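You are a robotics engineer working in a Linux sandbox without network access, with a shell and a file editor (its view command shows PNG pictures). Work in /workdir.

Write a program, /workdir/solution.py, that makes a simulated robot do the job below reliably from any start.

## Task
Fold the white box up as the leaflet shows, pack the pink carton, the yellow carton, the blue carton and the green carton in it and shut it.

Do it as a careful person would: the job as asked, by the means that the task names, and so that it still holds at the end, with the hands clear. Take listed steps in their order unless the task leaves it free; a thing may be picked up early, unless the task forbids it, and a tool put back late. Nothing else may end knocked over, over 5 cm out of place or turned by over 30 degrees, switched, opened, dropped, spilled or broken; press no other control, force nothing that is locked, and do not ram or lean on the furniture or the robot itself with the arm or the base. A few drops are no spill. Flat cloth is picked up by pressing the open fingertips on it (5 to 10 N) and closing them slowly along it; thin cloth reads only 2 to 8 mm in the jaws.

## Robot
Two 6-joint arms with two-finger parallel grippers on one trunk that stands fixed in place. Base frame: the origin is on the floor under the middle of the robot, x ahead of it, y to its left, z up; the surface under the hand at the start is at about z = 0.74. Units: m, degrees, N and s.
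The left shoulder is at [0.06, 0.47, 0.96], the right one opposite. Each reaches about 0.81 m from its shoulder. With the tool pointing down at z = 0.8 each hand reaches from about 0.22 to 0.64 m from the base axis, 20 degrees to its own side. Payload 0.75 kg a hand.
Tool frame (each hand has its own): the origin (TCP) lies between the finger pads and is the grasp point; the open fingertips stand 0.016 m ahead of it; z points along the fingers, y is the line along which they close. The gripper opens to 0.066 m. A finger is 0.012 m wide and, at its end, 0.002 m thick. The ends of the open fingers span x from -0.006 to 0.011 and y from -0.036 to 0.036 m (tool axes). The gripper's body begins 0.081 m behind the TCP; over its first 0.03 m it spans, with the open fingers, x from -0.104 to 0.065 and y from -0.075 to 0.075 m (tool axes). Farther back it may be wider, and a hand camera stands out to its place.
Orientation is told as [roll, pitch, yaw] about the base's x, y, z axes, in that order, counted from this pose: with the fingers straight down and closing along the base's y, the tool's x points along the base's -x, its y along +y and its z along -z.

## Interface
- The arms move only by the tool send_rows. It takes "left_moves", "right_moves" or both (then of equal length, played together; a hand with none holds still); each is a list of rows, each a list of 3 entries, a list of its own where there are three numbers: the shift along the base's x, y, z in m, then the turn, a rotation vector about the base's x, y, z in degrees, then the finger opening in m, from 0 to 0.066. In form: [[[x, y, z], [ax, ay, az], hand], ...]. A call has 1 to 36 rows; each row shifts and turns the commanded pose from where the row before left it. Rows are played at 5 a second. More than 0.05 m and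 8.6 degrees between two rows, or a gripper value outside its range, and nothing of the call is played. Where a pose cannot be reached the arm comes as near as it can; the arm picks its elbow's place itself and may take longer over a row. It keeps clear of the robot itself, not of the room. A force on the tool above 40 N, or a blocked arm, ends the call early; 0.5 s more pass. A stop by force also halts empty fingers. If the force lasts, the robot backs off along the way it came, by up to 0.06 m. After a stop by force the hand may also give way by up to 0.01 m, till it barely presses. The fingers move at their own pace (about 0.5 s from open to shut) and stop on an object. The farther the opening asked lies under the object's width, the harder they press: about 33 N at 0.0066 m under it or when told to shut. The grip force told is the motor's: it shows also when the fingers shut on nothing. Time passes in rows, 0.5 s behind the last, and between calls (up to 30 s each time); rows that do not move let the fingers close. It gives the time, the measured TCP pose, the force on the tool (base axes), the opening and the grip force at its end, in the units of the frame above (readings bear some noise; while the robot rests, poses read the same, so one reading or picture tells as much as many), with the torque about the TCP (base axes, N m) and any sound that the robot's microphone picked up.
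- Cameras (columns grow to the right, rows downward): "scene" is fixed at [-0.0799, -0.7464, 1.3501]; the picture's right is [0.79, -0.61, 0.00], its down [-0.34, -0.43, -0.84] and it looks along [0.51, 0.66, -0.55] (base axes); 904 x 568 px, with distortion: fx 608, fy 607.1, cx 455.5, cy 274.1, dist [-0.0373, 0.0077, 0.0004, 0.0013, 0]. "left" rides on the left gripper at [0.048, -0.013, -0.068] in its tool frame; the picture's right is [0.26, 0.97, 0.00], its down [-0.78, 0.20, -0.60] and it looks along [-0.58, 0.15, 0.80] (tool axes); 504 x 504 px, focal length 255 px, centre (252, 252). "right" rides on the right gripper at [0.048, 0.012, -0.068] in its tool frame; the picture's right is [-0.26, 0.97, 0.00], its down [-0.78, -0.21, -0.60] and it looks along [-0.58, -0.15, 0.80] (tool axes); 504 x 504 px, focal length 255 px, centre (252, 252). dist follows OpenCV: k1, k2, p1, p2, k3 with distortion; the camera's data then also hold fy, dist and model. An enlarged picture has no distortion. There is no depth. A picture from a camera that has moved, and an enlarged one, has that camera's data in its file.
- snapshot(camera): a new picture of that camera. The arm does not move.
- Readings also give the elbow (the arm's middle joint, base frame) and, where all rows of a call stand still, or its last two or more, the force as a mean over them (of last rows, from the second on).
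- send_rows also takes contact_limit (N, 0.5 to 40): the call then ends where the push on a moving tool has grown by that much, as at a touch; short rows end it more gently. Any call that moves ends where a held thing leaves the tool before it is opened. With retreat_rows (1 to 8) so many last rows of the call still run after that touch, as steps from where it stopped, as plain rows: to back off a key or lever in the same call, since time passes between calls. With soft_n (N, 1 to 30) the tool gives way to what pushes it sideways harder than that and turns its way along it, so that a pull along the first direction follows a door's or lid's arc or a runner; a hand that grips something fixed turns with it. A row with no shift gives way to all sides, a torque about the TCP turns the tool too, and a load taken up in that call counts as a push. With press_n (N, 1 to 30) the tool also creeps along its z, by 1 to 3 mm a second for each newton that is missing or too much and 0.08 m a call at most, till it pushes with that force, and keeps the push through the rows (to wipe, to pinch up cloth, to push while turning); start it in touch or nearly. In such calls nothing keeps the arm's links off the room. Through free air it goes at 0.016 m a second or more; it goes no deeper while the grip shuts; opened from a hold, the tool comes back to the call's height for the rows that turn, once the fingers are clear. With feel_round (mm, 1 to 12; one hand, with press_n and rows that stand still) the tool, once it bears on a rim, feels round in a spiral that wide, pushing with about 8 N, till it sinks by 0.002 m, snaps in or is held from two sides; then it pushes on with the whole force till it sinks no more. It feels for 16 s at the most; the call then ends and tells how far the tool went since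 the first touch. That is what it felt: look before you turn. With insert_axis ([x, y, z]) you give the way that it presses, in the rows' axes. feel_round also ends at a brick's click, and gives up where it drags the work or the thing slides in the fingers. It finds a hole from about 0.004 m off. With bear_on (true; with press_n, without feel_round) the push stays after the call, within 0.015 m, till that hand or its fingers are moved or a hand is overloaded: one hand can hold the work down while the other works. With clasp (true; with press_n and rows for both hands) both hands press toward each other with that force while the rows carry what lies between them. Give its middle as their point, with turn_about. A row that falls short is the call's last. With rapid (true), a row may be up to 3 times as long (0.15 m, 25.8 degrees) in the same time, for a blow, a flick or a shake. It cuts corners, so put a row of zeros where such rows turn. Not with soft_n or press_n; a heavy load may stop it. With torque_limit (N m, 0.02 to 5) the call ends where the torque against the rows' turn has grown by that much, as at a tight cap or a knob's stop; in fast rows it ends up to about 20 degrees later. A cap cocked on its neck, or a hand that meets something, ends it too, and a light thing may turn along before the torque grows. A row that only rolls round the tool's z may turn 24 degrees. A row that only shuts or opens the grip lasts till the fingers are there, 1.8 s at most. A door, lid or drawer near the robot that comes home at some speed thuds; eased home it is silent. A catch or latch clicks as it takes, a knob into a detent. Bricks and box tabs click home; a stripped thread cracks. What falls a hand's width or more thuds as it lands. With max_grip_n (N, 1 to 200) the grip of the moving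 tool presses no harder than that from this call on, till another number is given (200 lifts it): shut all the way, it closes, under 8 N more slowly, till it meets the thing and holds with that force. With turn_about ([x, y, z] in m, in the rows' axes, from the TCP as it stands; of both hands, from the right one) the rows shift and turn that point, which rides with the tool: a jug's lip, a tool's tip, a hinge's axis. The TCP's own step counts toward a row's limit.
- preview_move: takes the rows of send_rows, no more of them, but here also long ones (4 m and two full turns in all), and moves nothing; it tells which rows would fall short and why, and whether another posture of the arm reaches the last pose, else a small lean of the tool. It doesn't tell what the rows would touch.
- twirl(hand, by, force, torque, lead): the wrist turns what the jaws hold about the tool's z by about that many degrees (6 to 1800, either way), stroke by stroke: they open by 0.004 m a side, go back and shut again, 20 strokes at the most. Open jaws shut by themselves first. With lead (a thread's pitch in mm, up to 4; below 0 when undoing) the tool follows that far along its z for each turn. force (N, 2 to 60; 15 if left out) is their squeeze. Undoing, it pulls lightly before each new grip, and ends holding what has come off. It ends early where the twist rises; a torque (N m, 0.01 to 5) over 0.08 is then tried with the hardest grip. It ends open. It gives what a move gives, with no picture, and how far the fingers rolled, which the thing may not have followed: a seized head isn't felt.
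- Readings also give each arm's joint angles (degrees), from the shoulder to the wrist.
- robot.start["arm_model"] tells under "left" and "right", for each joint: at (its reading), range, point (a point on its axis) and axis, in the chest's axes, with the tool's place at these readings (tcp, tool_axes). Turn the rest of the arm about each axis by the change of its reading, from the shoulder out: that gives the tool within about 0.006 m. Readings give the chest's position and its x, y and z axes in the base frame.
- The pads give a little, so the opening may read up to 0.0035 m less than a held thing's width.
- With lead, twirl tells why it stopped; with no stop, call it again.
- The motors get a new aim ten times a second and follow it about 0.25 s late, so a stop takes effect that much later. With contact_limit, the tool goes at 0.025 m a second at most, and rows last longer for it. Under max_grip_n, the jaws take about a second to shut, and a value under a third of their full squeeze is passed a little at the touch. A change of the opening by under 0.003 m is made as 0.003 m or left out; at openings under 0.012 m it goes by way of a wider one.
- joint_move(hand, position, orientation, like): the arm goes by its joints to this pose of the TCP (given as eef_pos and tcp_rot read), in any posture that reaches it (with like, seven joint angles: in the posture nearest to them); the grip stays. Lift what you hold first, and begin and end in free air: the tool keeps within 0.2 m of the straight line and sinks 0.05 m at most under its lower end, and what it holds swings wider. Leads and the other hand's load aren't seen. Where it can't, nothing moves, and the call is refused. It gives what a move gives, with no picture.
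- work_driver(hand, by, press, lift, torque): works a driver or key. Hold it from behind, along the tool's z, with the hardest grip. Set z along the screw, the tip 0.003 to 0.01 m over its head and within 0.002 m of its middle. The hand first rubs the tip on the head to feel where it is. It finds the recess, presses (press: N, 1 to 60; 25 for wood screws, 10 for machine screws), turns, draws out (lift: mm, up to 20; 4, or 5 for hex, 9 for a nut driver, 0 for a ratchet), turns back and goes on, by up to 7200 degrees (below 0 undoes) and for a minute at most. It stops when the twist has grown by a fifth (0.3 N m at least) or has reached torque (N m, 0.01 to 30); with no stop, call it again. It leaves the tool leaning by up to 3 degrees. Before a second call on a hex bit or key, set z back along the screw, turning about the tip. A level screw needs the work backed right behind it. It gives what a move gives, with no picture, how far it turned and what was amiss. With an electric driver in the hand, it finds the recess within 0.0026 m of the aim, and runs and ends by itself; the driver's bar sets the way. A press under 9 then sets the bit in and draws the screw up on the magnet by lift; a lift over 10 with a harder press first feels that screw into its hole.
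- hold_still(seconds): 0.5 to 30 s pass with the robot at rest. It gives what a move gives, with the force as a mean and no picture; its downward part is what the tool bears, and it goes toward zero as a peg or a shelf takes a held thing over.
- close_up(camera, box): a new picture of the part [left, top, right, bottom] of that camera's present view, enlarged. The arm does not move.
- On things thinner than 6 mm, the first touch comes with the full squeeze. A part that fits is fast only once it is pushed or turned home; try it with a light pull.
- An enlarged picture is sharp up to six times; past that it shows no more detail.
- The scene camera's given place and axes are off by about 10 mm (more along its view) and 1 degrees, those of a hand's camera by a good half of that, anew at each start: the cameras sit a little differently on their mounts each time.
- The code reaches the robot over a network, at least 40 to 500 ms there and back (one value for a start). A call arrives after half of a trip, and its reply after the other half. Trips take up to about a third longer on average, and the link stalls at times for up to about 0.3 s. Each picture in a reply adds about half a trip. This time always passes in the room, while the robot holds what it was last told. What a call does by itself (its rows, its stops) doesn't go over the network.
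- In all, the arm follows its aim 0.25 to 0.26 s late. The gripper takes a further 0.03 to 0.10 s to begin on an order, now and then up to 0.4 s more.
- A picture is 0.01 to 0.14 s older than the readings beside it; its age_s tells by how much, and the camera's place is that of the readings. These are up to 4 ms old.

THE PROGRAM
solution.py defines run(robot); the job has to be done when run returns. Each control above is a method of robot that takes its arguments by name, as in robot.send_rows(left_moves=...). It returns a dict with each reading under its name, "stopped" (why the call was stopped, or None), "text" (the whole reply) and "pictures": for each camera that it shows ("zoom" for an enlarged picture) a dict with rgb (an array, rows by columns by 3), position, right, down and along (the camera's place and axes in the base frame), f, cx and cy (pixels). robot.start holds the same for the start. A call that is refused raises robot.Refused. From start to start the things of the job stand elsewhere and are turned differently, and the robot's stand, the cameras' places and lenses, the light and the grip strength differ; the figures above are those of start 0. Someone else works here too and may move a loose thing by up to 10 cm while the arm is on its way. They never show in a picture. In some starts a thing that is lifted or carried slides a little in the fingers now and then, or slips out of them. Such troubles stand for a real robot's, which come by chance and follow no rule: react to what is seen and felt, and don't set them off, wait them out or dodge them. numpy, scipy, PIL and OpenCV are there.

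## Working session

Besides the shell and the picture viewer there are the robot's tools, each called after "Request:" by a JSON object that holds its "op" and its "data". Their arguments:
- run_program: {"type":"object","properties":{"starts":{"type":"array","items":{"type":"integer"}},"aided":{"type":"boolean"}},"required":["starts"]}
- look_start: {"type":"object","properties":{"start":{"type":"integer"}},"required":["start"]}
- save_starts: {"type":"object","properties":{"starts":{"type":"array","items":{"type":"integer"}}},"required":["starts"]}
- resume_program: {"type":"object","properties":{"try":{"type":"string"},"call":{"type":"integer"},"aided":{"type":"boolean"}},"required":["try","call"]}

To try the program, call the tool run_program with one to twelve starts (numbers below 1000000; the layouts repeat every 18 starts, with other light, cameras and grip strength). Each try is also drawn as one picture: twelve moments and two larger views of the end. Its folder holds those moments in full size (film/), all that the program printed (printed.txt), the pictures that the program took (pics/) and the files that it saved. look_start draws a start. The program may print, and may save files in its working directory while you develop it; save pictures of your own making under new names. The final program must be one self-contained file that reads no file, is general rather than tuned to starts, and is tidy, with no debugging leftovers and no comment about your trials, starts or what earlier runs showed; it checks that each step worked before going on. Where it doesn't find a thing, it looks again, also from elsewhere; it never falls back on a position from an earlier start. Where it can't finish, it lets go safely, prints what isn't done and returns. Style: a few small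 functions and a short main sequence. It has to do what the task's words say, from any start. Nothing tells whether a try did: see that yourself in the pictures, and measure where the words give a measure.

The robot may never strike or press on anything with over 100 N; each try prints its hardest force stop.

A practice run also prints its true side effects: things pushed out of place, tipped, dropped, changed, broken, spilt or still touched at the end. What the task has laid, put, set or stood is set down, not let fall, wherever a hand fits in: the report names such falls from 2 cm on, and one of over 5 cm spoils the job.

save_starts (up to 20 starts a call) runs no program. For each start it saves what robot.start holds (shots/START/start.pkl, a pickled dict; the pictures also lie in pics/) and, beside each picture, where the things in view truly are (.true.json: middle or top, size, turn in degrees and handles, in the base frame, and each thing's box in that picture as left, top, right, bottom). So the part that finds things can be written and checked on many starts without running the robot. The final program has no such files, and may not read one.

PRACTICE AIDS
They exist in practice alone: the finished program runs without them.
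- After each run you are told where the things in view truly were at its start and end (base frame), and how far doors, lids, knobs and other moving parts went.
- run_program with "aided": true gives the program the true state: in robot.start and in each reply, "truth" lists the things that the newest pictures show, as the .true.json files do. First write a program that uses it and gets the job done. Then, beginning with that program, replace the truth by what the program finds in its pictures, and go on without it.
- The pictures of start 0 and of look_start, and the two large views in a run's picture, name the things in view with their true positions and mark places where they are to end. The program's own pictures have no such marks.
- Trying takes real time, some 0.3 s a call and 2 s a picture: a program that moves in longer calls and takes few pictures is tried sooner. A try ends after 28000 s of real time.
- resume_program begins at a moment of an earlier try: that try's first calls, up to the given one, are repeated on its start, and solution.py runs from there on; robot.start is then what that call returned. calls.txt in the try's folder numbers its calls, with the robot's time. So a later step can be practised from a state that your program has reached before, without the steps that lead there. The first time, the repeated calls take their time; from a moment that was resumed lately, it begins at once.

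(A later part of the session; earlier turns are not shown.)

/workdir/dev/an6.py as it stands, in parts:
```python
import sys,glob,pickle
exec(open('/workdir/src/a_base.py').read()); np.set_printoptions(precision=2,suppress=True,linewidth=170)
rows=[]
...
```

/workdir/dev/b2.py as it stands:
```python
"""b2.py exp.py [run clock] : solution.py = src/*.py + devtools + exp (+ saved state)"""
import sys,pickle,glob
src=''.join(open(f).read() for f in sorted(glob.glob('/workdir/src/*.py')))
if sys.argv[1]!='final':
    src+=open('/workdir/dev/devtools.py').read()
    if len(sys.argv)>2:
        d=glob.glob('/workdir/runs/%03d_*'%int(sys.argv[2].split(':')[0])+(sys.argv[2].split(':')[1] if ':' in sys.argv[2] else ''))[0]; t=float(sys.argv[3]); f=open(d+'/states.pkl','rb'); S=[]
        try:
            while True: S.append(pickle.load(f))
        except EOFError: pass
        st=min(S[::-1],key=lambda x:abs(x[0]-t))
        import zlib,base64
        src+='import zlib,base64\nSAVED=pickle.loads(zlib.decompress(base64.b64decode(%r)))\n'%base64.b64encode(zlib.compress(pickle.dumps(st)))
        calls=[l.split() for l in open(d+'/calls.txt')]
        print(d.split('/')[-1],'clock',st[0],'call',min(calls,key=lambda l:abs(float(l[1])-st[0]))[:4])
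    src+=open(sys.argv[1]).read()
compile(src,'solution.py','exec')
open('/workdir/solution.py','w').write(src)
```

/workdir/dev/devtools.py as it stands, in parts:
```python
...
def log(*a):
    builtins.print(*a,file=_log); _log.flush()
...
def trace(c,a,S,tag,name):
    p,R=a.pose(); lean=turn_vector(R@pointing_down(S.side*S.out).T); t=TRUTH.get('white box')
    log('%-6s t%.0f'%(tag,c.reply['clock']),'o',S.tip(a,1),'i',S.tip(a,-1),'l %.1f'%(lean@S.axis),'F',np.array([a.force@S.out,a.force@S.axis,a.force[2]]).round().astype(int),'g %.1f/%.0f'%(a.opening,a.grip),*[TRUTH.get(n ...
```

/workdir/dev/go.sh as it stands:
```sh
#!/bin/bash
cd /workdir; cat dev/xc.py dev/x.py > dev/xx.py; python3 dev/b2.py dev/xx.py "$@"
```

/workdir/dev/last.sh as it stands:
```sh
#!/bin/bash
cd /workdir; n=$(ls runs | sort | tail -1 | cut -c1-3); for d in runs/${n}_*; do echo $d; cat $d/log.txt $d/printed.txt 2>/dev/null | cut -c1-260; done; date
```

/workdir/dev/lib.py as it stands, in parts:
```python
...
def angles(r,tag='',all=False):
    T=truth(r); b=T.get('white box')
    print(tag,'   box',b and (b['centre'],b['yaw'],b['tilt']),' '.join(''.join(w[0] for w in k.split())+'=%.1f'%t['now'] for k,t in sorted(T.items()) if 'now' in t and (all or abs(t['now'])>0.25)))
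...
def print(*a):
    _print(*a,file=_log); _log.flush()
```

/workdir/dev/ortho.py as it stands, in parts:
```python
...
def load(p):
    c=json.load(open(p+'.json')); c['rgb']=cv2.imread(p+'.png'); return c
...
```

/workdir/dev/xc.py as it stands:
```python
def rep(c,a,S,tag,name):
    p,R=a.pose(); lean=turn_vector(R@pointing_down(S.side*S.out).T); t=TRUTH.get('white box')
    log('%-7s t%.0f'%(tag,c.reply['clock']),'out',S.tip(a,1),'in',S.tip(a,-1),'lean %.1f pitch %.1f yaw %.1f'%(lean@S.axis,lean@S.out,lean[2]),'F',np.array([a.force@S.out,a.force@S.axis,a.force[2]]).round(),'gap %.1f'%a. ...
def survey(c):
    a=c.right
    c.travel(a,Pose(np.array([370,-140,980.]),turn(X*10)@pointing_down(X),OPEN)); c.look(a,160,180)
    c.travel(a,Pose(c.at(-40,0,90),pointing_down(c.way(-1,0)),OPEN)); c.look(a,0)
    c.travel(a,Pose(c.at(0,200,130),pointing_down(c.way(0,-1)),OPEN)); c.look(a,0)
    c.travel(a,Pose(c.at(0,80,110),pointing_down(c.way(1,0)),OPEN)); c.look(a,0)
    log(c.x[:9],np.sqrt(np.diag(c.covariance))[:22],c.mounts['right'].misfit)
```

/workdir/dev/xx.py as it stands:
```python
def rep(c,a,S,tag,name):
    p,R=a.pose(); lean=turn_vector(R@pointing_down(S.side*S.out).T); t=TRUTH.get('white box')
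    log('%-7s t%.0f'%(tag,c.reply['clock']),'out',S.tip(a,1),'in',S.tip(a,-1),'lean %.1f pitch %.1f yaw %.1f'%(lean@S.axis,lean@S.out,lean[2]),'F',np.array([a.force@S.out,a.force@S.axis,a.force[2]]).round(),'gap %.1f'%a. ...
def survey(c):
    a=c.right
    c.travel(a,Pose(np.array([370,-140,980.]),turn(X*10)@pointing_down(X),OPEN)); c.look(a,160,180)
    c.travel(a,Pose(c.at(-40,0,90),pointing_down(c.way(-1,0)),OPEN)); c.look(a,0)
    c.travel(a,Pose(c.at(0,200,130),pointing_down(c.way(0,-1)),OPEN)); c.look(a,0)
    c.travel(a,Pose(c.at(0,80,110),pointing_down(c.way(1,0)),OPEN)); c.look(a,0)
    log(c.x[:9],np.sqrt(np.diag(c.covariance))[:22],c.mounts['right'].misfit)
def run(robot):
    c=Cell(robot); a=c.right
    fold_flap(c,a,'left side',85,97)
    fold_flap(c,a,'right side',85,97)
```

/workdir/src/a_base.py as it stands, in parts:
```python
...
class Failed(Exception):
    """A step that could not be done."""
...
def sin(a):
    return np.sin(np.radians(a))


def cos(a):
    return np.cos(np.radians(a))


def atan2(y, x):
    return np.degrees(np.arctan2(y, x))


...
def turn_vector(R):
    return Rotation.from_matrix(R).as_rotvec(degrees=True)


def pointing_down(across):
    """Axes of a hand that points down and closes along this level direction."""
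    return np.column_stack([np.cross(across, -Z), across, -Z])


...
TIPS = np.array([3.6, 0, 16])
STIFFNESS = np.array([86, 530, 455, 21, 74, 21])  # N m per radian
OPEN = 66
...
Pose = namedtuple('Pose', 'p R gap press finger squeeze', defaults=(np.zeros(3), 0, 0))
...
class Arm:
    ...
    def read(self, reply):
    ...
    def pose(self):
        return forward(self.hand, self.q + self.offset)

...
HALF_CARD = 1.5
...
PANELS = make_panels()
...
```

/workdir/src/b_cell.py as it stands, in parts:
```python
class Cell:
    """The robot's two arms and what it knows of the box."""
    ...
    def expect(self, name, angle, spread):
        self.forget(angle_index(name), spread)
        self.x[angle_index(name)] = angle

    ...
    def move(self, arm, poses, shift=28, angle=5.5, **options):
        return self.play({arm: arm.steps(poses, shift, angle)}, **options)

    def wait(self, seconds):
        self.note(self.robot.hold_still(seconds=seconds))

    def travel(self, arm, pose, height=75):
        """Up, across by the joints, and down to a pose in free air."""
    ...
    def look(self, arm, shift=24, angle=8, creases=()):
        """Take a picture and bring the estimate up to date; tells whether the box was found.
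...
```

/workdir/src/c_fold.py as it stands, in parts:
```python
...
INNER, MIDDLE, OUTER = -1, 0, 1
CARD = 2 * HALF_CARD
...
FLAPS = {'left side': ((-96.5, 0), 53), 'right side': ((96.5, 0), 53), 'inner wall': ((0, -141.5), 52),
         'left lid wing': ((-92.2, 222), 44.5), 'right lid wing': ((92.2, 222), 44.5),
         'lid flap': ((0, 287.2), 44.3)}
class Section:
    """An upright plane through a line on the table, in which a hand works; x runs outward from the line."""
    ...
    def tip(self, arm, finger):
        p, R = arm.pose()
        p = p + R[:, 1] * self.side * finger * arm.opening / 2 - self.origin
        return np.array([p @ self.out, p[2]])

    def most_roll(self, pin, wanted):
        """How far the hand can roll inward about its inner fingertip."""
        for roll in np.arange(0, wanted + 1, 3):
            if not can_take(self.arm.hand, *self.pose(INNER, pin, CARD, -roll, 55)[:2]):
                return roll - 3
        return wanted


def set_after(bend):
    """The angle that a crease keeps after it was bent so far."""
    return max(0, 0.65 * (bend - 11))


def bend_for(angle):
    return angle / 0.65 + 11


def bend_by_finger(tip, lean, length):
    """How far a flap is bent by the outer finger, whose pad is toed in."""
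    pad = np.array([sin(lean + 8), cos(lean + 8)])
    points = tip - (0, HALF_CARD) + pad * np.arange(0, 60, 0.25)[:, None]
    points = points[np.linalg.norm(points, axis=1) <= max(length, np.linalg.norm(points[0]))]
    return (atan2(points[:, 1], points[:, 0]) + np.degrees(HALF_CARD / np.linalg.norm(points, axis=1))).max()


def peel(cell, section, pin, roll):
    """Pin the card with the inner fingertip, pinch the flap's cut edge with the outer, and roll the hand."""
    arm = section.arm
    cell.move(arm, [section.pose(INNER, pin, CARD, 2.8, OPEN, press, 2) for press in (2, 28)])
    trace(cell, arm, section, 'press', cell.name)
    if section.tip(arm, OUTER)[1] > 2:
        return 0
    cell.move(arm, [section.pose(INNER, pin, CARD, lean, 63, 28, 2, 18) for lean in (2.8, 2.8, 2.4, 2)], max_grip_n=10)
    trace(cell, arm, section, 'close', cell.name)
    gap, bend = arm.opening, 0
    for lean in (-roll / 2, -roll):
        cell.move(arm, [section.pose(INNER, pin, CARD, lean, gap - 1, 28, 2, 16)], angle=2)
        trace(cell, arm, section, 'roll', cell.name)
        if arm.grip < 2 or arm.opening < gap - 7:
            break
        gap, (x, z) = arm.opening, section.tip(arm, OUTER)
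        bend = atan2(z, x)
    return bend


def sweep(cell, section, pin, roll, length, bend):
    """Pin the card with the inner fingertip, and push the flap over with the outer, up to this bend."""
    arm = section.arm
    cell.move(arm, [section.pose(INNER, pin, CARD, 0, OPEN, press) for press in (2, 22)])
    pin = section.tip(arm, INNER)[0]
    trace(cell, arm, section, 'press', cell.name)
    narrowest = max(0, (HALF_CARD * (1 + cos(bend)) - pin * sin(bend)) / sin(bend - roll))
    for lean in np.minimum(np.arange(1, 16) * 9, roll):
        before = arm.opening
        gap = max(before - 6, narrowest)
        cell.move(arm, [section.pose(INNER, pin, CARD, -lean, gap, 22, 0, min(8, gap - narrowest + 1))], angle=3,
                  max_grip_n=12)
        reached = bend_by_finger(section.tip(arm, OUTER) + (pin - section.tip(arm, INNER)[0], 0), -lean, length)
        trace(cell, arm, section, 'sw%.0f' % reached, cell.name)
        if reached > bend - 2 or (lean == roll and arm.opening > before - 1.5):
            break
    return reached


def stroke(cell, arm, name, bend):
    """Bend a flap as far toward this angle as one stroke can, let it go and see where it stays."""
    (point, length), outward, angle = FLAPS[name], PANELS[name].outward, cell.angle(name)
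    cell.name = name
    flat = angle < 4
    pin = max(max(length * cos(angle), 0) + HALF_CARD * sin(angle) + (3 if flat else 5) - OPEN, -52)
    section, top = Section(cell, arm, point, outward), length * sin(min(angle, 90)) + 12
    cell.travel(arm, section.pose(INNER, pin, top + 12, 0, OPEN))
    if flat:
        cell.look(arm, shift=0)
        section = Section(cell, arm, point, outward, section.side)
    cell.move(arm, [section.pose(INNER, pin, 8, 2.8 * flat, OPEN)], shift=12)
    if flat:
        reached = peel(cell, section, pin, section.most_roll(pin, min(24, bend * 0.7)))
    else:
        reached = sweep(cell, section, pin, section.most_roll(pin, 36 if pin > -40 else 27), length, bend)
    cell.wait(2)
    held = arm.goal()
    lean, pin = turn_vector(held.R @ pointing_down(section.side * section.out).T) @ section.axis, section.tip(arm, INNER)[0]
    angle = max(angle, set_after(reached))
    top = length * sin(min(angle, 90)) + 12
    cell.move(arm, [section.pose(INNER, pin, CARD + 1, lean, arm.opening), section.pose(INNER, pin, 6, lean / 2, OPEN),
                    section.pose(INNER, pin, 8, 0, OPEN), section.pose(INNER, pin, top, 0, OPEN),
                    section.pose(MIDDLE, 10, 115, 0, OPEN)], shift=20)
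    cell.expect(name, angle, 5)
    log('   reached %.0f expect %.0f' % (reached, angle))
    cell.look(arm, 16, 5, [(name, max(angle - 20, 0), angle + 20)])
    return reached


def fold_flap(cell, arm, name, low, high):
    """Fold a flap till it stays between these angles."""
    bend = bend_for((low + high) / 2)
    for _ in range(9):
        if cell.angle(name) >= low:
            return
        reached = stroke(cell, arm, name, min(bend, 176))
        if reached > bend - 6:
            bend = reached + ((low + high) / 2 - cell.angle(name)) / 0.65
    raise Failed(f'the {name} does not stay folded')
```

Request:
{"op": "resume_program", "data": {"try": "024_start15", "call": 8, "aided": true}}

```text
start 15: the program crashed; ended at 175 s after 98 calls; force stops 0; side effects: none; picture: runs/030_start15/film.png
truly, at the start (base frame, m): white box middle [0.394, -0.181, 0.741], turned -177.0 degrees; pink carton middle [0.581, 0.222, 0.76], turned 115.0 degrees; white box inside top [0.394, -0.183, 0.743], turned -177.0 degrees; yellow carton middle [0.499, 0.244, 0.76], turned 105.0 degrees; blue carton middle [0.454, 0.173, 0.76], turned 108.0 degrees; green carton middle [0.372, 0.195, 0.76], turned 118.0 degrees; order board middle [0.486, 0.212, 0.744], turned 111.0 degrees; white box inner wall middle [0.385, -0.014, 0.741], turned to -0.0 degrees (shut 90.0, open 0.0); white box right front ear middle [0.266, -0.08, 0.741], turned to -0.0 degrees (shut 90.0, open 0.0); white box wall top middle [0.387, -0.043, 0.741], turned to -0.0 degrees (shut 90.0, open 0.0); white box front wall middle [0.388, -0.073, 0.741], turned to -0.0 degrees (shut 90.0, open 0.0); white box right side middle [0.271, -0.187, 0.741], turned to 0.0 degrees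 (shut 90.0, open 0.0); white box right back ear middle [0.277, -0.294, 0.741], turned to 0.0 degrees (shut 90.0, open 0.0); white box left front ear middle [0.511, -0.067, 0.741], turned to -0.0 degrees (shut 90.0, open 0.0); white box back wall middle [0.399, -0.289, 0.741], turned to -0.0 degrees (shut 90.0, open 0.0); white box left side middle [0.517, -0.175, 0.741], turned to 0.0 degrees (shut 90.0, open 0.0)
truly, at the end (base frame, m): white box middle [0.356, -0.183, 0.742], turned -178.0 degrees; pink carton middle [0.581, 0.222, 0.76], turned 115.0 degrees; white box inside top [0.356, -0.185, 0.743], turned -178.0 degrees; yellow carton middle [0.499, 0.244, 0.76], turned 105.0 degrees; blue carton middle [0.454, 0.173, 0.76], turned 108.0 degrees; green carton middle [0.372, 0.195, 0.76], turned 118.0 degrees; white box left side middle [0.456, -0.18, 0.768], turned to 81.4 degrees (shut 90.0, open 0.0); white box left front ear middle [0.453, -0.072, 0.768], turned to -0.2 degrees (shut 90.0, open 0.0); white box left back ear middle [0.46, -0.287, 0.768], turned to -0.2 degrees (shut 90.0, open 0.0); box leaflet middle [0.667, -0.198, 0.873], turned -82.0 degrees; white box front wall middle [0.352, -0.075, 0.742], turned to 0.0 degrees (shut 90.0, open 0.0); white box back wall middle [0.36, -0.291, 0.742], turned to -0.0 degrees (shut 90.0, open 0.0); white box wall top middle [0.351, -0.045, 0.742], turned to -0.0 degrees (shut 90.0, open 0.0); white box inner wall middle [0.351, -0.016, 0.742], turned to -0.0 degrees (shut 90.0, open 0.0); white box left lid wing middle [0.475, -0.394, 0.742], turned to 0.1 degrees (shut 90.0, open 0.0); white box right side middle [0.233, -0.187, 0.742], turned to 0.1 degrees (shut 90.0, open 0.0)
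truly, parts that move: white box inner wall turns from 90 (shut) to 0 (open) degrees: -0 at the start, -0 to -0 on the way, -0 at the end; white box right front ear turns from 90 (shut) to 0 (open) degrees: -0 at the start, -0 to -0 on the way, 0 at the end; white box wall top turns from 90 (shut) to 0 (open) degrees: -0 at the start, -0.1 to -0 on the way, -0 at the end; white box front wall turns from 90 (shut) to 0 (open) degrees: -0 at the start, -0 to 0.1 on the way, 0 at the end; white box right side turns from 90 (shut) to 0 (open) degrees: 0 at the start, 0 to 0.1 on the way, 0.1 at the end; white box right back ear turns from 90 (shut) to 0 (open) degrees: 0 at the start, 0 to 0.1 on the way, 0.1 at the end; white box left front ear turns from 90 (shut) to 0 (open) degrees: -0 at the start, -7.5 to -0 on the way, -0.2 at the end; white box back wall turns from 90 (shut) to 0 (open) degrees: -0 at the start, -0 to 0.1 on the way, -0 at the end
Traceback (most recent call last):
  File "solution.py", line 780, in run
    fold_flap(c,a,'left side',85,97)
    ~~~~~~~~~^^^^^^^^^^^^^^^^^^^^^^^
  File "solution.py", line 713, in fold_flap
    raise Failed(f'the {name} does not stay folded')
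<run_path>.Failed: the left side does not stay folded
```

```bash
cd /workdir && dev/last.sh
```

```text
runs/030_start15
look1 r t25 ok 97/97 [ 393.3 -179.2  739.2  183.1] err [-0.7  1.8] 0 |  | true 
press  t27 o [55.2  0.1] i [-10.2   3. ] l 2.5 F [-3 -1 20] g 65.5/0 0.0
close  t29 o [53.   0.7] i [-10.2   2.8] l 1.9 F [ 0 -1 23] g 63.2/8 0.7
roll   t31 o [50.6 15.4] i [-10.6   3.2] l -11.3 F [ 1 -1 24] g 62.4/8 16.7
roll   t33 o [33.1 21.3] i [-9.4  3.6] l -22.5 F [-5 -3 26] g 46.0/0 5.9
   reached 17 expect 4
look2 r t39 ok 120/120 [ 394.2 -177.   739.3  183.1] err [-0.8  3. ] 0 | ls=5 | true ls=5.9
press  t43 o [58.   3.3] i [-7.9  3. ] l -0.2 F [-7 -4 20] g 65.9/1 5.9
sw17   t44 o [52.4 12.3] i [-6.7  3.3] l -8.7 F [-3 -1 21] g 59.7/10 13.8
sw28   t46 o [49.1 21.7] i [-6.9  3.6] l -17.8 F [ 1  0 22] g 58.9/10 24.3
sw68   t48 o [36.5 23. ] i [-2.2  3.5] l -26.8 F [ 1 -1 18] g 43.3/0 10.5
sw96   t49 o [20.7 19.9] i [-1.7  3.6] l -35.9 F [ 0  0 19] g 27.7/0 10.5
sw114  t50 o [ 8.2 10.4] i [-1.   3.8] l -36.1 F [ 6  3 15] g 11.3/0 10.5
sw123  t52 o [4.7 7.9] i [-0.9  3.7] l -36.7 F [ 6  2 20] g 7.0/0 10.5
sw118  t53 o [4.6 8.3] i [-1.7  3.7] l -36.4 F [ 5  1 20] g 7.8/0 10.5
   reached 118 expect 69
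look3 r t60 ok 96/122 [ 397.7 -176.4  739.2  183.7] err [2.7 3.6] 1 | ls=39 | true ls=10.5
press  t64 o [50.1  3.4] i [-15.8   2.9] l -0.4 F [-4 -2 23] g 65.9/1 10.5
sw29   t65 o [47.  12.5] i [-15.9   3. ] l -8.6 F [-3 -1 23] g 63.6/10 20.8
sw41   t67 o [43.3 22.5] i [-15.8   3.6] l -17.7 F [-2 -1 26] g 62.0/9 32.3
sw61   t68 o [37.3 29.2] i [-11.6   4.1] l -27.2 F [ 5  3 15] g 55.0/6 39.0
sw76   t70 o [30.7 33.5] i [-9.2  4.3] l -36.2 F [ 3  2 20] g 49.5/11 43.9
sw76   t71 o [30.3 33.9] i [-9.3  4.3] l -36.7 F [ 4  3 22] g 49.5/11 44.4
   reached 76 expect 43
look4 r t77 ok 113/113 [ 389.6 -176.8  739.3  182.7] err [-0.4  4.2] 1 | ls=21 | true ls=20.0
press  t81 o [53.7  3. ] i [-12.2   2.9] l -0.0 F [-4 -1 23] g 65.9/0 20.0
sw31   t83 o [47.5 12.4] i [-11.    3.3] l -8.9 F [-2 -1 22] g 59.3/12 29.9
sw53   t85 o [42.8 20.2] i [-6.4  3.8] l -18.4 F [ 5  3 15] g 51.9/7 39.4
sw68   t86 o [37.7 25.2] i [-4.3  3.7] l -27.0 F [ 6  2 21] g 47.2/11 46.2
sw75   t87 o [32.9 32. ] i [-5.   3.8] l -36.6 F [ 4  0 23] g 47.2/10 56.0
   reached 75 expect 42
look5 r t94 ok 116/117 [ 386.1 -176.4  739.3  182.2] err [-0.9  4.6] 0 | ls=24 | true ls=23.8
press  t98 o [53.4  3.1] i [-12.5   3.1] l -0.0 F [-3 -1 22] g 65.9/0 23.8
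sw33   t99 o [46.5 12.1] i [-11.4   3.2] l -8.7 F [ 0 -1 21] g 58.5/10 32.0
sw60   t101 o [39.8 18.7] i [-5.4  3.7] l -18.4 F [ 6  3 14] g 47.6/7 41.3
sw72   t102 o [32.8 25.2] i [-6.7  4.8] l -27.3 F [ 8  4 18] g 44.5/10 50.8
sw79   t104 o [28.  31.1] i [-7.8  4.8] l -36.3 F [ 2  1 25] g 44.5/10 60.0
   reached 79 expect 44
look6 r t110 ok 109/116 [ 378.7 -176.4  739.3  180.9] err [-1.3  4.6] 1 | ls=32 | true ls=31.7
press  t114 o [51.3  3. ] i [-14.6   2.8] l -0.2 F [-5 -3 19] g 65.9/0 31.7
sw38   t116 o [43.7 12. ] i [-14.1   3.1] l -8.8 F [-1  0 20] g 58.5/9 37.8
sw66   t117 o [35.7 17.6] i [-7.7  3.6] l -17.9 F [ 6  3 14] g 45.6/4 47.9
sw78   t118 o [27.9 23.4] i [-9.3  4.5] l -27.0 F [ 7  3 16] g 41.7/10 58.1
sw86   t119 o [23.9 28.7] i [-9.7  4.1] l -36.2 F [ 2  0 23] g 41.7/10 67.5
   reached 86 expect 49
look7 r t126 ok 98/113 [ 372.  -176.   739.3  180.7] err [-1.  4.] 1 | ls=36 | true ls=36.2
press  t130 o [47.9  3.4] i [-18.    3.1] l -0.3 F [-2 -1 23] g 65.9/0 36.2
sw51   t131 o [36.2 11.3] i [-17.    3.3] l -8.6 F [-3 -2 22] g 53.8/6 51.3
sw76   t132 o [23.  15.7] i [-16.2   3.4] l -17.4 F [-1 -1 22] g 41.0/2 75.1
sw100  t134 o [ 8.2 15.7] i [-15.5   3.9] l -26.6 F [-2 -2 23] g 26.5/0 99.1
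sw129  t135 o [-3.3 12.1] i [-14.7   3.9] l -35.5 F [ 1  0 18] g 14.0/0 119.5
sw143  t136 o [-5.1 10.3] i [-13.9   3.8] l -36.2 F [ 2  0 19] g 10.9/2 125.6
sw144  t137 o [-5.2 10.2] i [-14.    3.7] l -36.2 F [ 3  1 20] g 10.9/2 126.1
   reached 144 expect 86
look8 r t143 ok 91/104 [ 371.7 -176.9  739.4  180.9] err [-0.3  4.1] 1 | ls=73 | true ls=71.8
press  t148 o [19.9  3. ] i [-46.    3.3] l 0.2 F [-2 -1 20] g 65.9/1 71.8
sw87   t149 o [ 7.1 10.8] i [-44.3   3.3] l -8.3 F [-3 -1 21] g 51.9/0 86.3
sw125  t150 o [-6.1 15.5] i [-44.1   3.6] l -17.3 F [ 0  0 21] g 39.8/5 119.0
sw145  t152 o [-15.4  17.6] i [-41.1   4.5] l -26.9 F [ 5  3 12] g 28.9/4 136.3
sw148  t152 o [-16.6  16.8] i [-41.2   4.1] l -27.3 F [ 7  5 14] g 27.7/5 137.4
   reached 148 expect 89
look9 r t158 ok 90/104 [ 367.6 -177.7  739.4  181.1] err [-0.4  4.3] 0 | ls=81 | true ls=80.1
press  t163 o [15.3  3.7] i [-50.6   3.3] l -0.3 F [-1  0 20] g 65.9/1 80.0
sw91   t164 o [ 2.8 11.1] i [-49.3   3.5] l -8.3 F [-3 -1 21] g 52.6/0 90.6
sw132  t166 o [-9.6 16.2] i [-49.    3.8] l -17.4 F [-2 -2 23] g 41.3/4 127.3
sw148  t167 o [-17.2  18.1] i [-44.3   4.3] l -27.0 F [ 3  2 15] g 30.4/4 137.5
sw160  t168 o [-23.6  14.2] i [-42.9   4.3] l -27.1 F [ 7  2 14] g 21.8/6 137.8
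sw161  t169 o [-23.9  14.2] i [-43.    4.3] l -27.3 F [ 6  0 14] g 21.5/5 138.0
   reached 161 expect 97
look10 r t174 ok 82/97 [ 355.6 -179.4  739.4  182.3] err [-0.4  3.6] 0 | ls=82 | true lbe=-0.2 lfe=-0.2 ls=81.4
Traceback (most recent call last):
  File "solution.py", line 780, in run
    fold_flap(c,a,'left side',85,97)
    ~~~~~~~~~^^^^^^^^^^^^^^^^^^^^^^^
  File "solution.py", line 713, in fold_flap
    raise Failed(f'the {name} does not stay folded')
<run_path>.Failed: the left side does not stay folded
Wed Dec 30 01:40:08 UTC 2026
```

```bash
cd /workdir && cat > dev/an7.py <<'E'
import pickle,glob,sys,numpy as np
exec(open('src/a_base.py').read())
np.set_printoptions(precision=2,suppress=True,linewidth=170)
rows=[]
for d in sys.argv[1:]:
    f=open(glob.glob('runs/%03d_*'%int(d))[0]+'/states.pkl','rb')
    try:
        while True:
            s=pickle.load(f); a=s[3][1]; P=Pose(*a['last'])
            if np.linalg.norm(P.press)>15 and a['grip']<1.2:
                give=a['driven']-a['want']; rows.append(np.r_[give,a['q']-a['want'],a['trail'],a['bias'],a['force'][2],-P.press[2],a['want']])
    except EOFError: pass
R=np.array(rows); print(len(R))
for j in range(6):
    A=np.column_stack([R[:,j],np.ones(len(R))]); k=np.linalg.lstsq(A,R[:,6+j],rcond=None)[0]
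    print(j,'give range',R[:,j].min().round(1),R[:,j].max().round(1),'err slope/int',k,'res %.2f'%np.std(R[:,6+j]-A@k),'bias',R[:,18+j].min().round(2),R[:,18+j].max().round(2))
for r in R[::4]: print(r[:6],r[6:12],r[24:26].round(),r[29:31].round())
E
python3 dev/an7.py 27 28 29 30
```

```text
49
0 give range -1.6 1.4 err slope/int [-0.09  0.02] res 0.34 bias -0.01 0.66
1 give range 0.8 1.8 err slope/int [ 0.16 -0.19] res 0.35 bias -0.54 0.72
2 give range -0.0 1.2 err slope/int [-0.56  0.23] res 0.50 bias -0.88 0.94
3 give range -7.4 5.9 err slope/int [ 0.76 -0.11] res 0.74 bias -1.15 -0.33
4 give range -3.2 1.2 err slope/int [1.03 0.5 ] res 0.62 bias -1.12 0.05
5 give range -0.2 0.3 err slope/int [3.39 0.16] res 0.56 bias 0.18 1.2
[ 0.    1.    0.54 -1.7  -0.27  0.  ] [ 0.35 -0.09  0.06 -1.08 -0.23  0.5 ] [23. 27.] [ 4. 35.]
[ 0.    0.97  0.44  4.04 -1.74  0.19] [-0.53 -0.13  0.02  3.08 -1.7   0.81] [16. 27.] [-43.  54.]
[ 0.    1.5   0.96  3.59 -0.07  0.19] [ 0.09  0.36 -0.37  2.98  0.84  0.55] [20. 27.] [-58.  26.]
[ 0.    0.8   0.22 -0.53 -2.23 -0.11] [ 0.23 -0.2   0.53  0.07 -2.05  0.28] [15. 27.] [ 5. 70.]
[ 1.38  0.97  0.36  5.9  -2.46  0.25] [-0.53 -0.38 -0.26  5.36 -1.35  0.23] [22. 28.] [-43.  53.]
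[1.15 1.71 1.19 3.34 1.18 0.16] [-0.25  0.03 -0.39  2.79  1.48  0.44] [12. 28.] [-14.  43.]
[-1.19  1.03  0.24 -5.25 -2.81 -0.16] [ 0.16 -0.77 -0.35 -3.65 -3.26 -1.4 ] [21. 28.] [24. 75.]
[-1.63  1.76  1.2  -7.4   0.01 -0.18] [ 0.02 -1.04  0.59 -7.14  0.21  0.65] [13. 28.] [47. 40.]
[0.36 1.58 1.04 2.8  0.78 0.18] [ 0.42  0.3  -0.38  1.35  1.7   0.24] [26. 28.] [-27.  33.]
[ 0.    1.21  0.76  3.12 -0.41  0.14] [-0.08  0.71 -0.86  0.41  0.91  1.89] [15. 22.] [-66.  25.]
[ 0.    1.21  0.65 -0.76 -0.55 -0.  ] [ 0.08 -0.22  0.47 -0.55  0.02  0.28] [23. 22.] [ 0. 63.]
[0.   1.15 0.71 2.45 0.21 0.12] [ 0.3   0.39 -0.72  0.86  1.33  0.71] [23. 22.] [-41.  29.]
[ 0.    1.09  0.62  0.26 -0.03  0.05] [ 0.06  0.13 -0.27  0.16  1.07 -0.59] [21. 22.] [-8. 43.]
```

```bash
cd /workdir
python3 - <<'E'
p='/workdir/src/a_base.py'; s=open(p).read()
s=s.replace("[86, 530, 455, 21, 74, 21]","[86, 530, 455, 100, 400, 100]")
open(p,'w').write(s)
p='/workdir/src/c_fold.py'; s=open(p).read()
s=s.replace("OPEN, press) for press in (2, 22)])","OPEN, press) for press in (2, 28)])")
s=s.replace('''    for lean in np.minimum(np.arange(1, 16) * 9, roll):
        before = arm.opening
        gap = max(before - 6, narrowest)
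        cell.move(arm, [section.pose(INNER, pin, CARD, -lean, gap, 22, 0, min(8, gap - narrowest + 1))], angle=3,
                  max_grip_n=12)
''','''    before = OPEN + 6
    for lean in np.minimum(np.arange(1, 16) * 9, roll):
        gap, before = max(arm.opening - min(before - arm.opening, 8), narrowest), arm.opening
        cell.move(arm, [section.pose(INNER, pin, CARD, -lean, gap, 28, 0, min(6, gap - narrowest + 1))], angle=3,
                  max_grip_n=10)
''')
s=s.replace("section.most_roll(pin, min(24, bend * 0.7))","section.most_roll(pin, min(36, bend * 0.7))")
s=s.replace('''    angle = max(angle, set_after(reached))
    top = length * sin(min(angle, 90)) + 12
''','''    most = max(angle, set_after(reached)) + 12
    top = length * sin(min(most, 90)) + 12
''').replace('''    cell.expect(name, angle, 5)
    log('   reached %.0f expect %.0f' % (reached, angle))
    cell.look(arm, 16, 5, [(name, max(angle - 20, 0), angle + 20)])''','''    log('   reached %.0f most %.0f' % (reached, most))
    cell.look(arm, 16, 5, [(name, max(angle - 6, 0), most)])''')
s=s.replace('''def fold_flap(cell, arm, name, low, high):
    """Fold a flap till it stays between these angles."""
    bend = bend_for((low + high) / 2)
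''','''def fold_flap(cell, arm, name, low, high, limit=176):
    """Fold a flap till it stays between these angles."""
    bend = bend_for((low + high) / 2)
''').replace("min(bend, 176)","min(bend, limit)")
open(p,'w').write(s)
E
cat > dev/x.py <<'E'
def run(robot):
    c=Cell(robot); a=c.right
    fold_flap(c,a,'inner wall',30,50)
    fold_flap(c,a,'right side',77,90,140)
    fold_flap(c,a,'left side',77,90,140)
    fold_flap(c,a,'left lid wing',93,103)
    fold_flap(c,a,'lid flap',100,110)
    fold_flap(c,a,'right lid wing',93,103)
E
dev/go.sh 24 21
```

```text
024_start15 clock 21.3 call ['8', '21.3', 's', 'send_rows']
```

Request:
{"op": "resume_program", "data": {"try": "024_start15", "call": 8, "aided": true}}

```text
start 15: the program crashed; ended at 220 s after 101 calls; force stops 0; side effects: none; picture: runs/031_start15/film.png
truly, at the start (base frame, m): white box middle [0.394, -0.181, 0.741], turned -177.0 degrees; pink carton middle [0.581, 0.222, 0.76], turned 115.0 degrees; white box inside top [0.394, -0.183, 0.743], turned -177.0 degrees; yellow carton middle [0.499, 0.244, 0.76], turned 105.0 degrees; blue carton middle [0.454, 0.173, 0.76], turned 108.0 degrees; green carton middle [0.372, 0.195, 0.76], turned 118.0 degrees; order board middle [0.486, 0.212, 0.744], turned 111.0 degrees; white box inner wall middle [0.385, -0.014, 0.741], turned to -0.0 degrees (shut 90.0, open 0.0); white box right front ear middle [0.266, -0.08, 0.741], turned to -0.0 degrees (shut 90.0, open 0.0); white box wall top middle [0.387, -0.043, 0.741], turned to -0.0 degrees (shut 90.0, open 0.0); white box front wall middle [0.388, -0.073, 0.741], turned to -0.0 degrees (shut 90.0, open 0.0); white box right side middle [0.271, -0.187, 0.741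], turned to 0.0 degrees (shut 90.0, open 0.0); white box right back ear middle [0.277, -0.294, 0.741], turned to 0.0 degrees (shut 90.0, open 0.0); white box left front ear middle [0.511, -0.067, 0.741], turned to -0.0 degrees (shut 90.0, open 0.0); white box back wall middle [0.399, -0.289, 0.741], turned to -0.0 degrees (shut 90.0, open 0.0); white box left side middle [0.517, -0.175, 0.741], turned to 0.0 degrees (shut 90.0, open 0.0)
truly, at the end (base frame, m): white box middle [0.391, -0.195, 0.742], turned -176.0 degrees; pink carton middle [0.581, 0.222, 0.76], turned 115.0 degrees; white box inside top [0.391, -0.197, 0.743], turned -176.0 degrees; yellow carton middle [0.499, 0.244, 0.76], turned 105.0 degrees; blue carton middle [0.454, 0.173, 0.76], turned 108.0 degrees; green carton middle [0.372, 0.195, 0.76], turned 118.0 degrees; white box inner wall middle [0.381, -0.031, 0.755], turned to 0.6 degrees (shut 90.0, open 0.0); white box wall top middle [0.383, -0.058, 0.743], turned to 23.2 degrees (shut 90.0, open 0.0); white box front wall middle [0.384, -0.087, 0.742], turned to -0.0 degrees (shut 90.0, open 0.0); white box left front ear middle [0.507, -0.08, 0.742], turned to 0.0 degrees (shut 90.0, open 0.0); white box right front ear middle [0.262, -0.095, 0.742], turned to 0.0 degrees (shut 90.0, open 0.0); white box left side middle [0.514, -0.188, 0.742], turned to 0.0 degrees (shut 90.0, open 0.0); white box right side middle [0.268, -0.203, 0.742], turned to 0.0 degrees (shut 90.0, open 0.0); white box back wall middle [0.398, -0.303, 0.742], turned to 0.0 degrees (shut 90.0, open 0.0); order board middle [0.486, 0.212, 0.744], turned 111.0 degrees; white box left back ear middle [0.52, -0.295, 0.742], turned to 0.0 degrees (shut 90.0, open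 0.0)
truly, parts that move: white box inner wall turns from 90 (shut) to 0 (open) degrees: -0 at the start, -1.1 to 14.2 on the way, 0.6 at the end; white box right front ear turns from 90 (shut) to 0 (open) degrees: -0 at the start, -0 to -0 on the way, 0 at the end; white box wall top turns from 90 (shut) to 0 (open) degrees: -0 at the start, -0 to 44.8 on the way, 23.2 at the end; white box front wall turns from 90 (shut) to 0 (open) degrees: -0 at the start, -0.1 to -0 on the way, -0 at the end; white box right side turns from 90 (shut) to 0 (open) degrees: 0 at the start, 0 to 0 on the way, 0 at the end; white box right back ear turns from 90 (shut) to 0 (open) degrees: 0 at the start, 0 to 0 on the way, 0 at the end; white box left front ear turns from 90 (shut) to 0 (open) degrees: -0 at the start, -0 to -0 on the way, 0 at the end; white box back wall turns from 90 (shut) to 0 (open) degrees: -0 at the start, -0 to -0 on the way, 0 at the end
Traceback (most recent call last):
  File "solution.py", line 779, in run
    fold_flap(c,a,'inner wall',30,50)
    ~~~~~~~~~^^^^^^^^^^^^^^^^^^^^^^^^
  File "solution.py", line 712, in fold_flap
    raise Failed(f'the {name} does not stay folded')
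<run_path>.Failed: the inner wall does not stay folded
```

```bash
cd /workdir && dev/last.sh
```

```text
runs/031_start15
look1 r t28 ok 87/98 [ 393.2 -179.4  739.9  183. ] err [-0.8  1.6] -0 |  | true 
press  t30 o [53.2  0.9] i [-12.3   3.7] l 2.4 F [-3  3 19] g 65.5/0 0.0
close  t32 o [52.4  1.4] i [-10.8   3.6] l 1.9 F [ 4 -2 22] g 63.2/8 0.0
roll   t34 o [47.9 22.6] i [-11.2   3.8] l -17.7 F [ 0  1 24] g 62.0/8 11.7
roll   t37 o [38.4 36.6] i [-6.1  4.3] l -36.0 F [ 8 -4 16] g 55.0/6 14.2
   reached 44 most 33
look2 r t44 ok 120/128 [ 390.5 -178.8  740.   182.9] err [-2.5  2.2] -0 | iw=20 | true iw=-1.1 wt=9.0
press  t48 o [53.6  3.2] i [-12.3   3.8] l 0.5 F [-6  5 22] g 65.9/0 -1.1
sw24   t49 o [48.2 13. ] i [-12.4   4. ] l -8.4 F [-4  2 27] g 61.2/8 2.4
sw33   t51 o [45.3 22.5] i [-12.6   4. ] l -17.8 F [-3  2 28] g 60.8/8 7.0
sw41   t52 o [40.7 30.9] i [-12.9   3.9] l -26.7 F [-8  5 32] g 60.1/8 11.4
sw59   t54 o [36.9 36.2] i [-8.1  3.9] l -35.7 F [-2  1 23] g 55.4/4 13.1
sw62   t55 o [36.3 36.6] i [-7.2  4.3] l -36.6 F [ 1 -1 24] g 54.2/8 13.9
   reached 62 most 45
look3 r t62 ok 124/128 [ 392.9 -179.7  740.1  183. ] err [-1.1  2.3] -0 | iw=18 | true iw=-1.1 wt=12.2
press  t66 o [53.6  3.6] i [-12.3   3.8] l 0.1 F [-3  2 28] g 65.9/0 -1.1
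sw23   t67 o [48.4 13.4] i [-12.4   3.8] l -9.0 F [-1  1 26] g 61.6/8 3.3
sw32   t68 o [45.1 22.9] i [-12.7   4. ] l -18.1 F [-1  1 27] g 60.8/8 7.6
sw41   t70 o [41.  31.1] i [-12.7   4.1] l -26.7 F [-4  3 28] g 60.1/8 11.5
sw59   t72 o [36.6 36.8] i [-8.3  4.3] l -35.9 F [ 2 -3 21] g 55.4/5 12.7
sw63   t73 o [36.2 36.6] i [-6.8  4.9] l -36.5 F [ 6 -4 21] g 53.4/8 13.0
sw63   t78 o [36.1 36.6] i [-6.9  4.9] l -36.5 F [ 7 -5 20] g 53.4/8 13.1
   reached 63 most 46
look4 r t85 ok 125/128 [ 393.3 -180.2  740.2  183. ] err [-0.7  2.8] -0 | iw=21 | true iw=-0.9 wt=16.5
press  t89 o [52.4  3.8] i [-13.5   3.8] l 0.0 F [-2  0 21] g 65.9/0 -0.9
sw29   t91 o [46.4 13.1] i [-13.7   3.7] l -8.9 F [-1  0 26] g 60.8/8 2.7
sw38   t92 o [43.3 22.8] i [-13.8   4.1] l -18.1 F [ 0 -1 25] g 60.1/8 6.6
sw46   t94 o [39.  30.5] i [-14.1   4. ] l -26.6 F [-5  4 30] g 59.3/9 10.1
sw63   t95 o [34.9 36.1] i [-9.1  4.6] l -35.6 F [ 4 -4 18] g 54.2/6 11.9
sw66   t96 o [35.1 35.9] i [-7.2  4.7] l -36.4 F [ 5 -3 23] g 52.6/8 12.2
sw66   t101 o [35.  35.9] i [-7.3  4.8] l -36.3 F [ 7 -5 18] g 52.6/8 12.2
   reached 66 most 48
look5 r t108 ok 123/127 [ 393.  -180.8  740.2  182.9] err [0.  3.2] -0 | iw=25 | true wt=19.6
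press  t112 o [52.3  3.8] i [-13.6   3.8] l 0.0 F [-2  1 24] g 65.9/0 0.1
sw29   t114 o [45.8 13.6] i [-14.   4.] l -9.1 F [ 0  0 26] g 60.5/8 1.9
sw39   t115 o [42.5 23. ] i [-14.1   4.2] l -18.3 F [ 0  0 26] g 59.7/8 5.6
sw55   t117 o [38.9 30. ] i [-10.3   4.7] l -27.2 F [ 5 -5 16] g 55.4/6 8.9
sw66   t118 o [33.5 35.8] i [-9.5  4.8] l -35.8 F [ 7 -6 18] g 53.0/8 11.6
sw66   t124 o [33.  35.7] i [-9.6  4.9] l -35.8 F [ 8 -6 19] g 52.6/8 11.6
   reached 66 most 48
look6 r t130 ok 123/128 [ 390.8 -182.9  740.1  183.3] err [-1.2  3.1] 0 | iw=25 | true iw=-0.3 wt=19.9
press  t134 o [52.6  4.2] i [-13.3   3.9] l -0.3 F [ 1 -1 24] g 65.9/0 -0.3
sw30   t136 o [45.9 13.3] i [-13.5   3.9] l -9.0 F [ 0 -1 22] g 60.1/9 1.6
sw39   t138 o [42.8 22.5] i [-13.5   4.1] l -18.1 F [ 0  0 23] g 59.3/8 5.2
sw56   t140 o [39.  29.3] i [-9.5  4.3] l -27.2 F [ 5 -3 16] g 54.6/6 8.4
sw65   t141 o [34.7 35.8] i [-8.1  4.5] l -36.2 F [ 7 -4 21] g 53.0/8 12.3
sw65   t146 o [34.6 35.9] i [-8.2  4.5] l -36.3 F [ 7 -5 19] g 53.0/8 12.3
   reached 65 most 47
look7 r t153 ok 122/126 [ 390.8 -184.5  740.1  183.4] err [-1.2  2.5] 0 | iw=26 | true iw=0.2 wt=20.2
press  t157 o [52.9  3.9] i [-13.    3.8] l -0.1 F [ 0 -1 22] g 65.9/0 0.2
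sw30   t159 o [45.8 12.9] i [-13.3   4. ] l -8.6 F [ 0  0 26] g 59.7/8 1.8
sw39   t160 o [42.3 22.7] i [-13.5   4. ] l -18.5 F [ 1 -1 24] g 58.9/8 5.6
sw56   t162 o [38.7 29.1] i [-9.6  4.4] l -27.1 F [ 5 -5 16] g 54.2/7 8.7
sw65   t164 o [33.5 35.7] i [-8.9  4.6] l -36.2 F [ 9 -7 19] g 52.6/9 11.5
sw65   t169 o [33.  35.7] i [-9.4  4.6] l -36.2 F [ 7 -5 19] g 52.6/8 11.5
   reached 65 most 47
look8 r t176 ok 123/127 [ 389.9 -187.1  740.1  183.5] err [-1.1  2.9] 1 | iw=27 | true iw=0.4 wt=21.1
press  t180 o [51.6  3.6] i [-14.3   3.7] l 0.1 F [-2  1 24] g 65.9/0 0.4
sw32   t181 o [45.  13.2] i [-14.4   3.9] l -8.8 F [-3  0 27] g 60.1/8 2.7
sw42   t182 o [41.2 22.1] i [-14.8   3.9] l -18.0 F [ 1  0 23] g 58.9/8 6.4
sw59   t184 o [36.9 29.1] i [-11.    4.6] l -27.1 F [ 5 -5 15] g 53.8/6 9.5
sw70   t186 o [32.6 34.9] i [-9.1  4.7] l -35.9 F [ 7 -6 18] g 51.5/8 11.8
sw70   t191 o [32.2 35. ] i [-9.1  4.9] l -36.1 F [ 6 -4 17] g 51.1/8 11.8
   reached 70 most 50
look9 r t198 ok 122/127 [ 388.4 -189.   740.2  183.7] err [-2.6  3. ] 1 | iw=29 | true wt=22.8
press  t202 o [51.5  3.7] i [-14.4   3.6] l -0.1 F [ 2 -1 22] g 65.9/0 0.1
sw34   t203 o [43.9 12.3] i [-14.7   3.6] l -8.4 F [-3  2 26] g 59.3/8 1.9
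sw44   t204 o [40.5 21.8] i [-14.8   3.9] l -17.9 F [ 0  0 25] g 58.1/8 5.5
sw60   t207 o [36.6 28.4] i [-10.6   4.4] l -26.9 F [ 3 -1 18] g 53.0/6 8.5
sw71   t208 o [33.  34.5] i [-8.3  4.5] l -36.1 F [ 7 -4 20] g 51.1/9 12.8
sw70   t214 o [32.7 34.7] i [-8.5  4.5] l -36.2 F [ 7 -6 18] g 51.1/8 12.8
   reached 70 most 51
look10 r t220 ok 123/128 [ 390.1 -191.8  740.2  183.7] err [-0.9  3.2] -0 | iw=29 | true iw=0.6 wt=23.2
Traceback (most recent call last):
  File "solution.py", line 779, in run
    fold_flap(c,a,'inner wall',30,50)
    ~~~~~~~~~^^^^^^^^^^^^^^^^^^^^^^^^
  File "solution.py", line 712, in fold_flap
    raise Failed(f'the {name} does not stay folded')
<run_path>.Failed: the inner wall does not stay folded
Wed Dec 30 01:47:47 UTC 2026
```

```bash
cd /workdir
python3 - <<'E'
p='/workdir/src/c_fold.py'; s=open(p).read()
a=s.index('def peel(')
s=s[:a]+'''def hover(cell, arm, name, pin):
    """Bring the open hand over a flap, its inner fingertip over the place to pin."""
    point, length = FLAPS[name]
    cell.name = name
    section = Section(cell, arm, point, PANELS[name].outward)
    cell.travel(arm, section.pose(INNER, pin, length * sin(min(cell.angle(name), 90)) + 25, 0, OPEN))
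    return section


def let_go(cell, section, top):
    """Roll the hand upright as it opens, and lift it to where its camera sees the flap."""
    arm = section.arm
    cell.wait(2)
    lean, pin = section.lean(), section.tip(arm, INNER)[0]
    cell.move(arm, [section.pose(INNER, pin, CARD + 1, lean, arm.opening), section.pose(INNER, pin, 6, lean / 2, OPEN),
                    section.pose(INNER, pin, 8, 0, OPEN), section.pose(INNER, pin, top, 0, OPEN),
                    section.pose(MIDDLE, 10, 115, 0, OPEN)], shift=20)


def peel(cell, arm, name, roll=36):
    """Pin the card with the inner fingertip, pinch the flap's cut edge with the outer, and roll the hand."""
    pin = FLAPS[name][1] + 3 - OPEN
    side = hover(cell, arm, name, pin).side
    cell.look(arm, shift=0)
    section = Section(cell, arm, FLAPS[name][0], PANELS[name].outward, side)
    cell.move(arm, [section.pose(INNER, pin, 8, 2.8, OPEN)], shift=12)
    cell.move(arm, [section.pose(INNER, pin, CARD, 2.8, OPEN, press, 2) for press in (2, 28)])
    trace(cell, arm, section, 'press', cell.name)
    cell.move(arm, [section.pose(INNER, pin, CARD, lean, 63, 28, 2, 18) for lean in (2.8, 2.8, 2.4, 2)], max_grip_n=10)
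    trace(cell, arm, section, 'close', cell.name)
    gap, bend, roll = arm.opening, 0, section.most_roll(pin, roll)
    for lean in (-roll / 2, -roll):
        cell.move(arm, [section.pose(INNER, pin, CARD, lean, gap - 1, 30, 0, 16)], angle=2, max_grip_n=9)
        trace(cell, arm, section, 'roll', cell.name)
        if arm.grip < 2 or arm.opening < gap - 10:
            break
        gap, (x, z) = arm.opening, section.tip(arm, OUTER)
        bend = atan2(z, x)
    let_go(cell, section, 40)
    cell.expect(name, set_after(bend), 3)
    cell.look(arm, 16, 5)
    return bend > 25


def sweep(cell, arm, name, bend):
    """Pin the card with the inner fingertip, and push the flap over with the outer, up to this bend."""
    length, angle = FLAPS[name][1], cell.angle(name)
    pin = max(max(length * cos(angle), 0) + HALF_CARD * sin(angle) + 4.5 - OPEN, -52)
    section = hover(cell, arm, name, pin)
    cell.move(arm, [section.pose(INNER, pin, 8, 2, OPEN)], shift=12)
    cell.move(arm, [section.pose(INNER, pin, CARD, 2, OPEN, press) for press in (2, 30)])
    pin, before = section.tip(arm, INNER)[0], OPEN + 6
    roll = section.most_roll(pin, 36 if pin > -40 else 27)
    narrowest = max(0, (HALF_CARD * (1 + cos(bend)) - pin * sin(bend)) / sin(bend - roll))
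    for lean in np.minimum(np.arange(12) * 9, roll):
        gap, before = max(arm.opening - min(before - arm.opening, 8), narrowest), arm.opening
        cell.move(arm, [section.pose(INNER, pin, CARD, -lean, gap, 30, 0, min(6, gap - narrowest + 1))], angle=3,
                  max_grip_n=9)
        reached = bend_by_finger(section.tip(arm, OUTER) + (pin - section.tip(arm, INNER)[0], 0), -lean, length)
        if lean in (18, roll): trace(cell, arm, section, 'sw%.0f' % reached, cell.name)
        if reached > bend - 2 or (lean == roll and arm.opening > before - 1.5):
            break
    most = max(angle, set_after(reached)) + 12
    let_go(cell, section, length * sin(min(most, 90)) + 12)
    cell.look(arm, 16, 5, [(name, max(angle - 6, 0), most)])
    return reached


def fold_flap(cell, arm, name, low, high, limit=176):
    """Fold a flap till it stays between these angles."""
    if cell.angle(name) < 12 and not any(peel(cell, arm, name) for _ in range(4)):
        raise Failed(f'the {name} could not be lifted')
    bend = bend_for((low + high) / 2)
    for _ in range(6):
        reached = sweep(cell, arm, name, min(bend, limit))
        if cell.angle(name) >= low:
            return
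        if reached > bend - 6:
            bend = reached + ((low + high) / 2 - cell.angle(name)) / 0.65
    raise Failed(f'the {name} does not stay folded')
'''
s=s.replace('''    def most_roll(''','''    def lean(self):
        return turn_vector(self.arm.pose()[1] @ pointing_down(self.side * self.out).T) @ self.axis

    def most_roll(''')
open(p,'w').write(s)
E
cat > dev/x.py <<'E'
def run(robot):
    c=Cell(robot); a=c.right
    for args in (('right side',77,90,140),('left side',77,90,140),('left lid wing',93,103),('lid flap',100,110),('right lid wing',93,103)):
        try: fold_flap(c,a,*args)
        except Failed as e: log(e)
E
dev/go.sh 24 21
```

```text
024_start15 clock 21.3 call ['8', '21.3', 's', 'send_rows']
```

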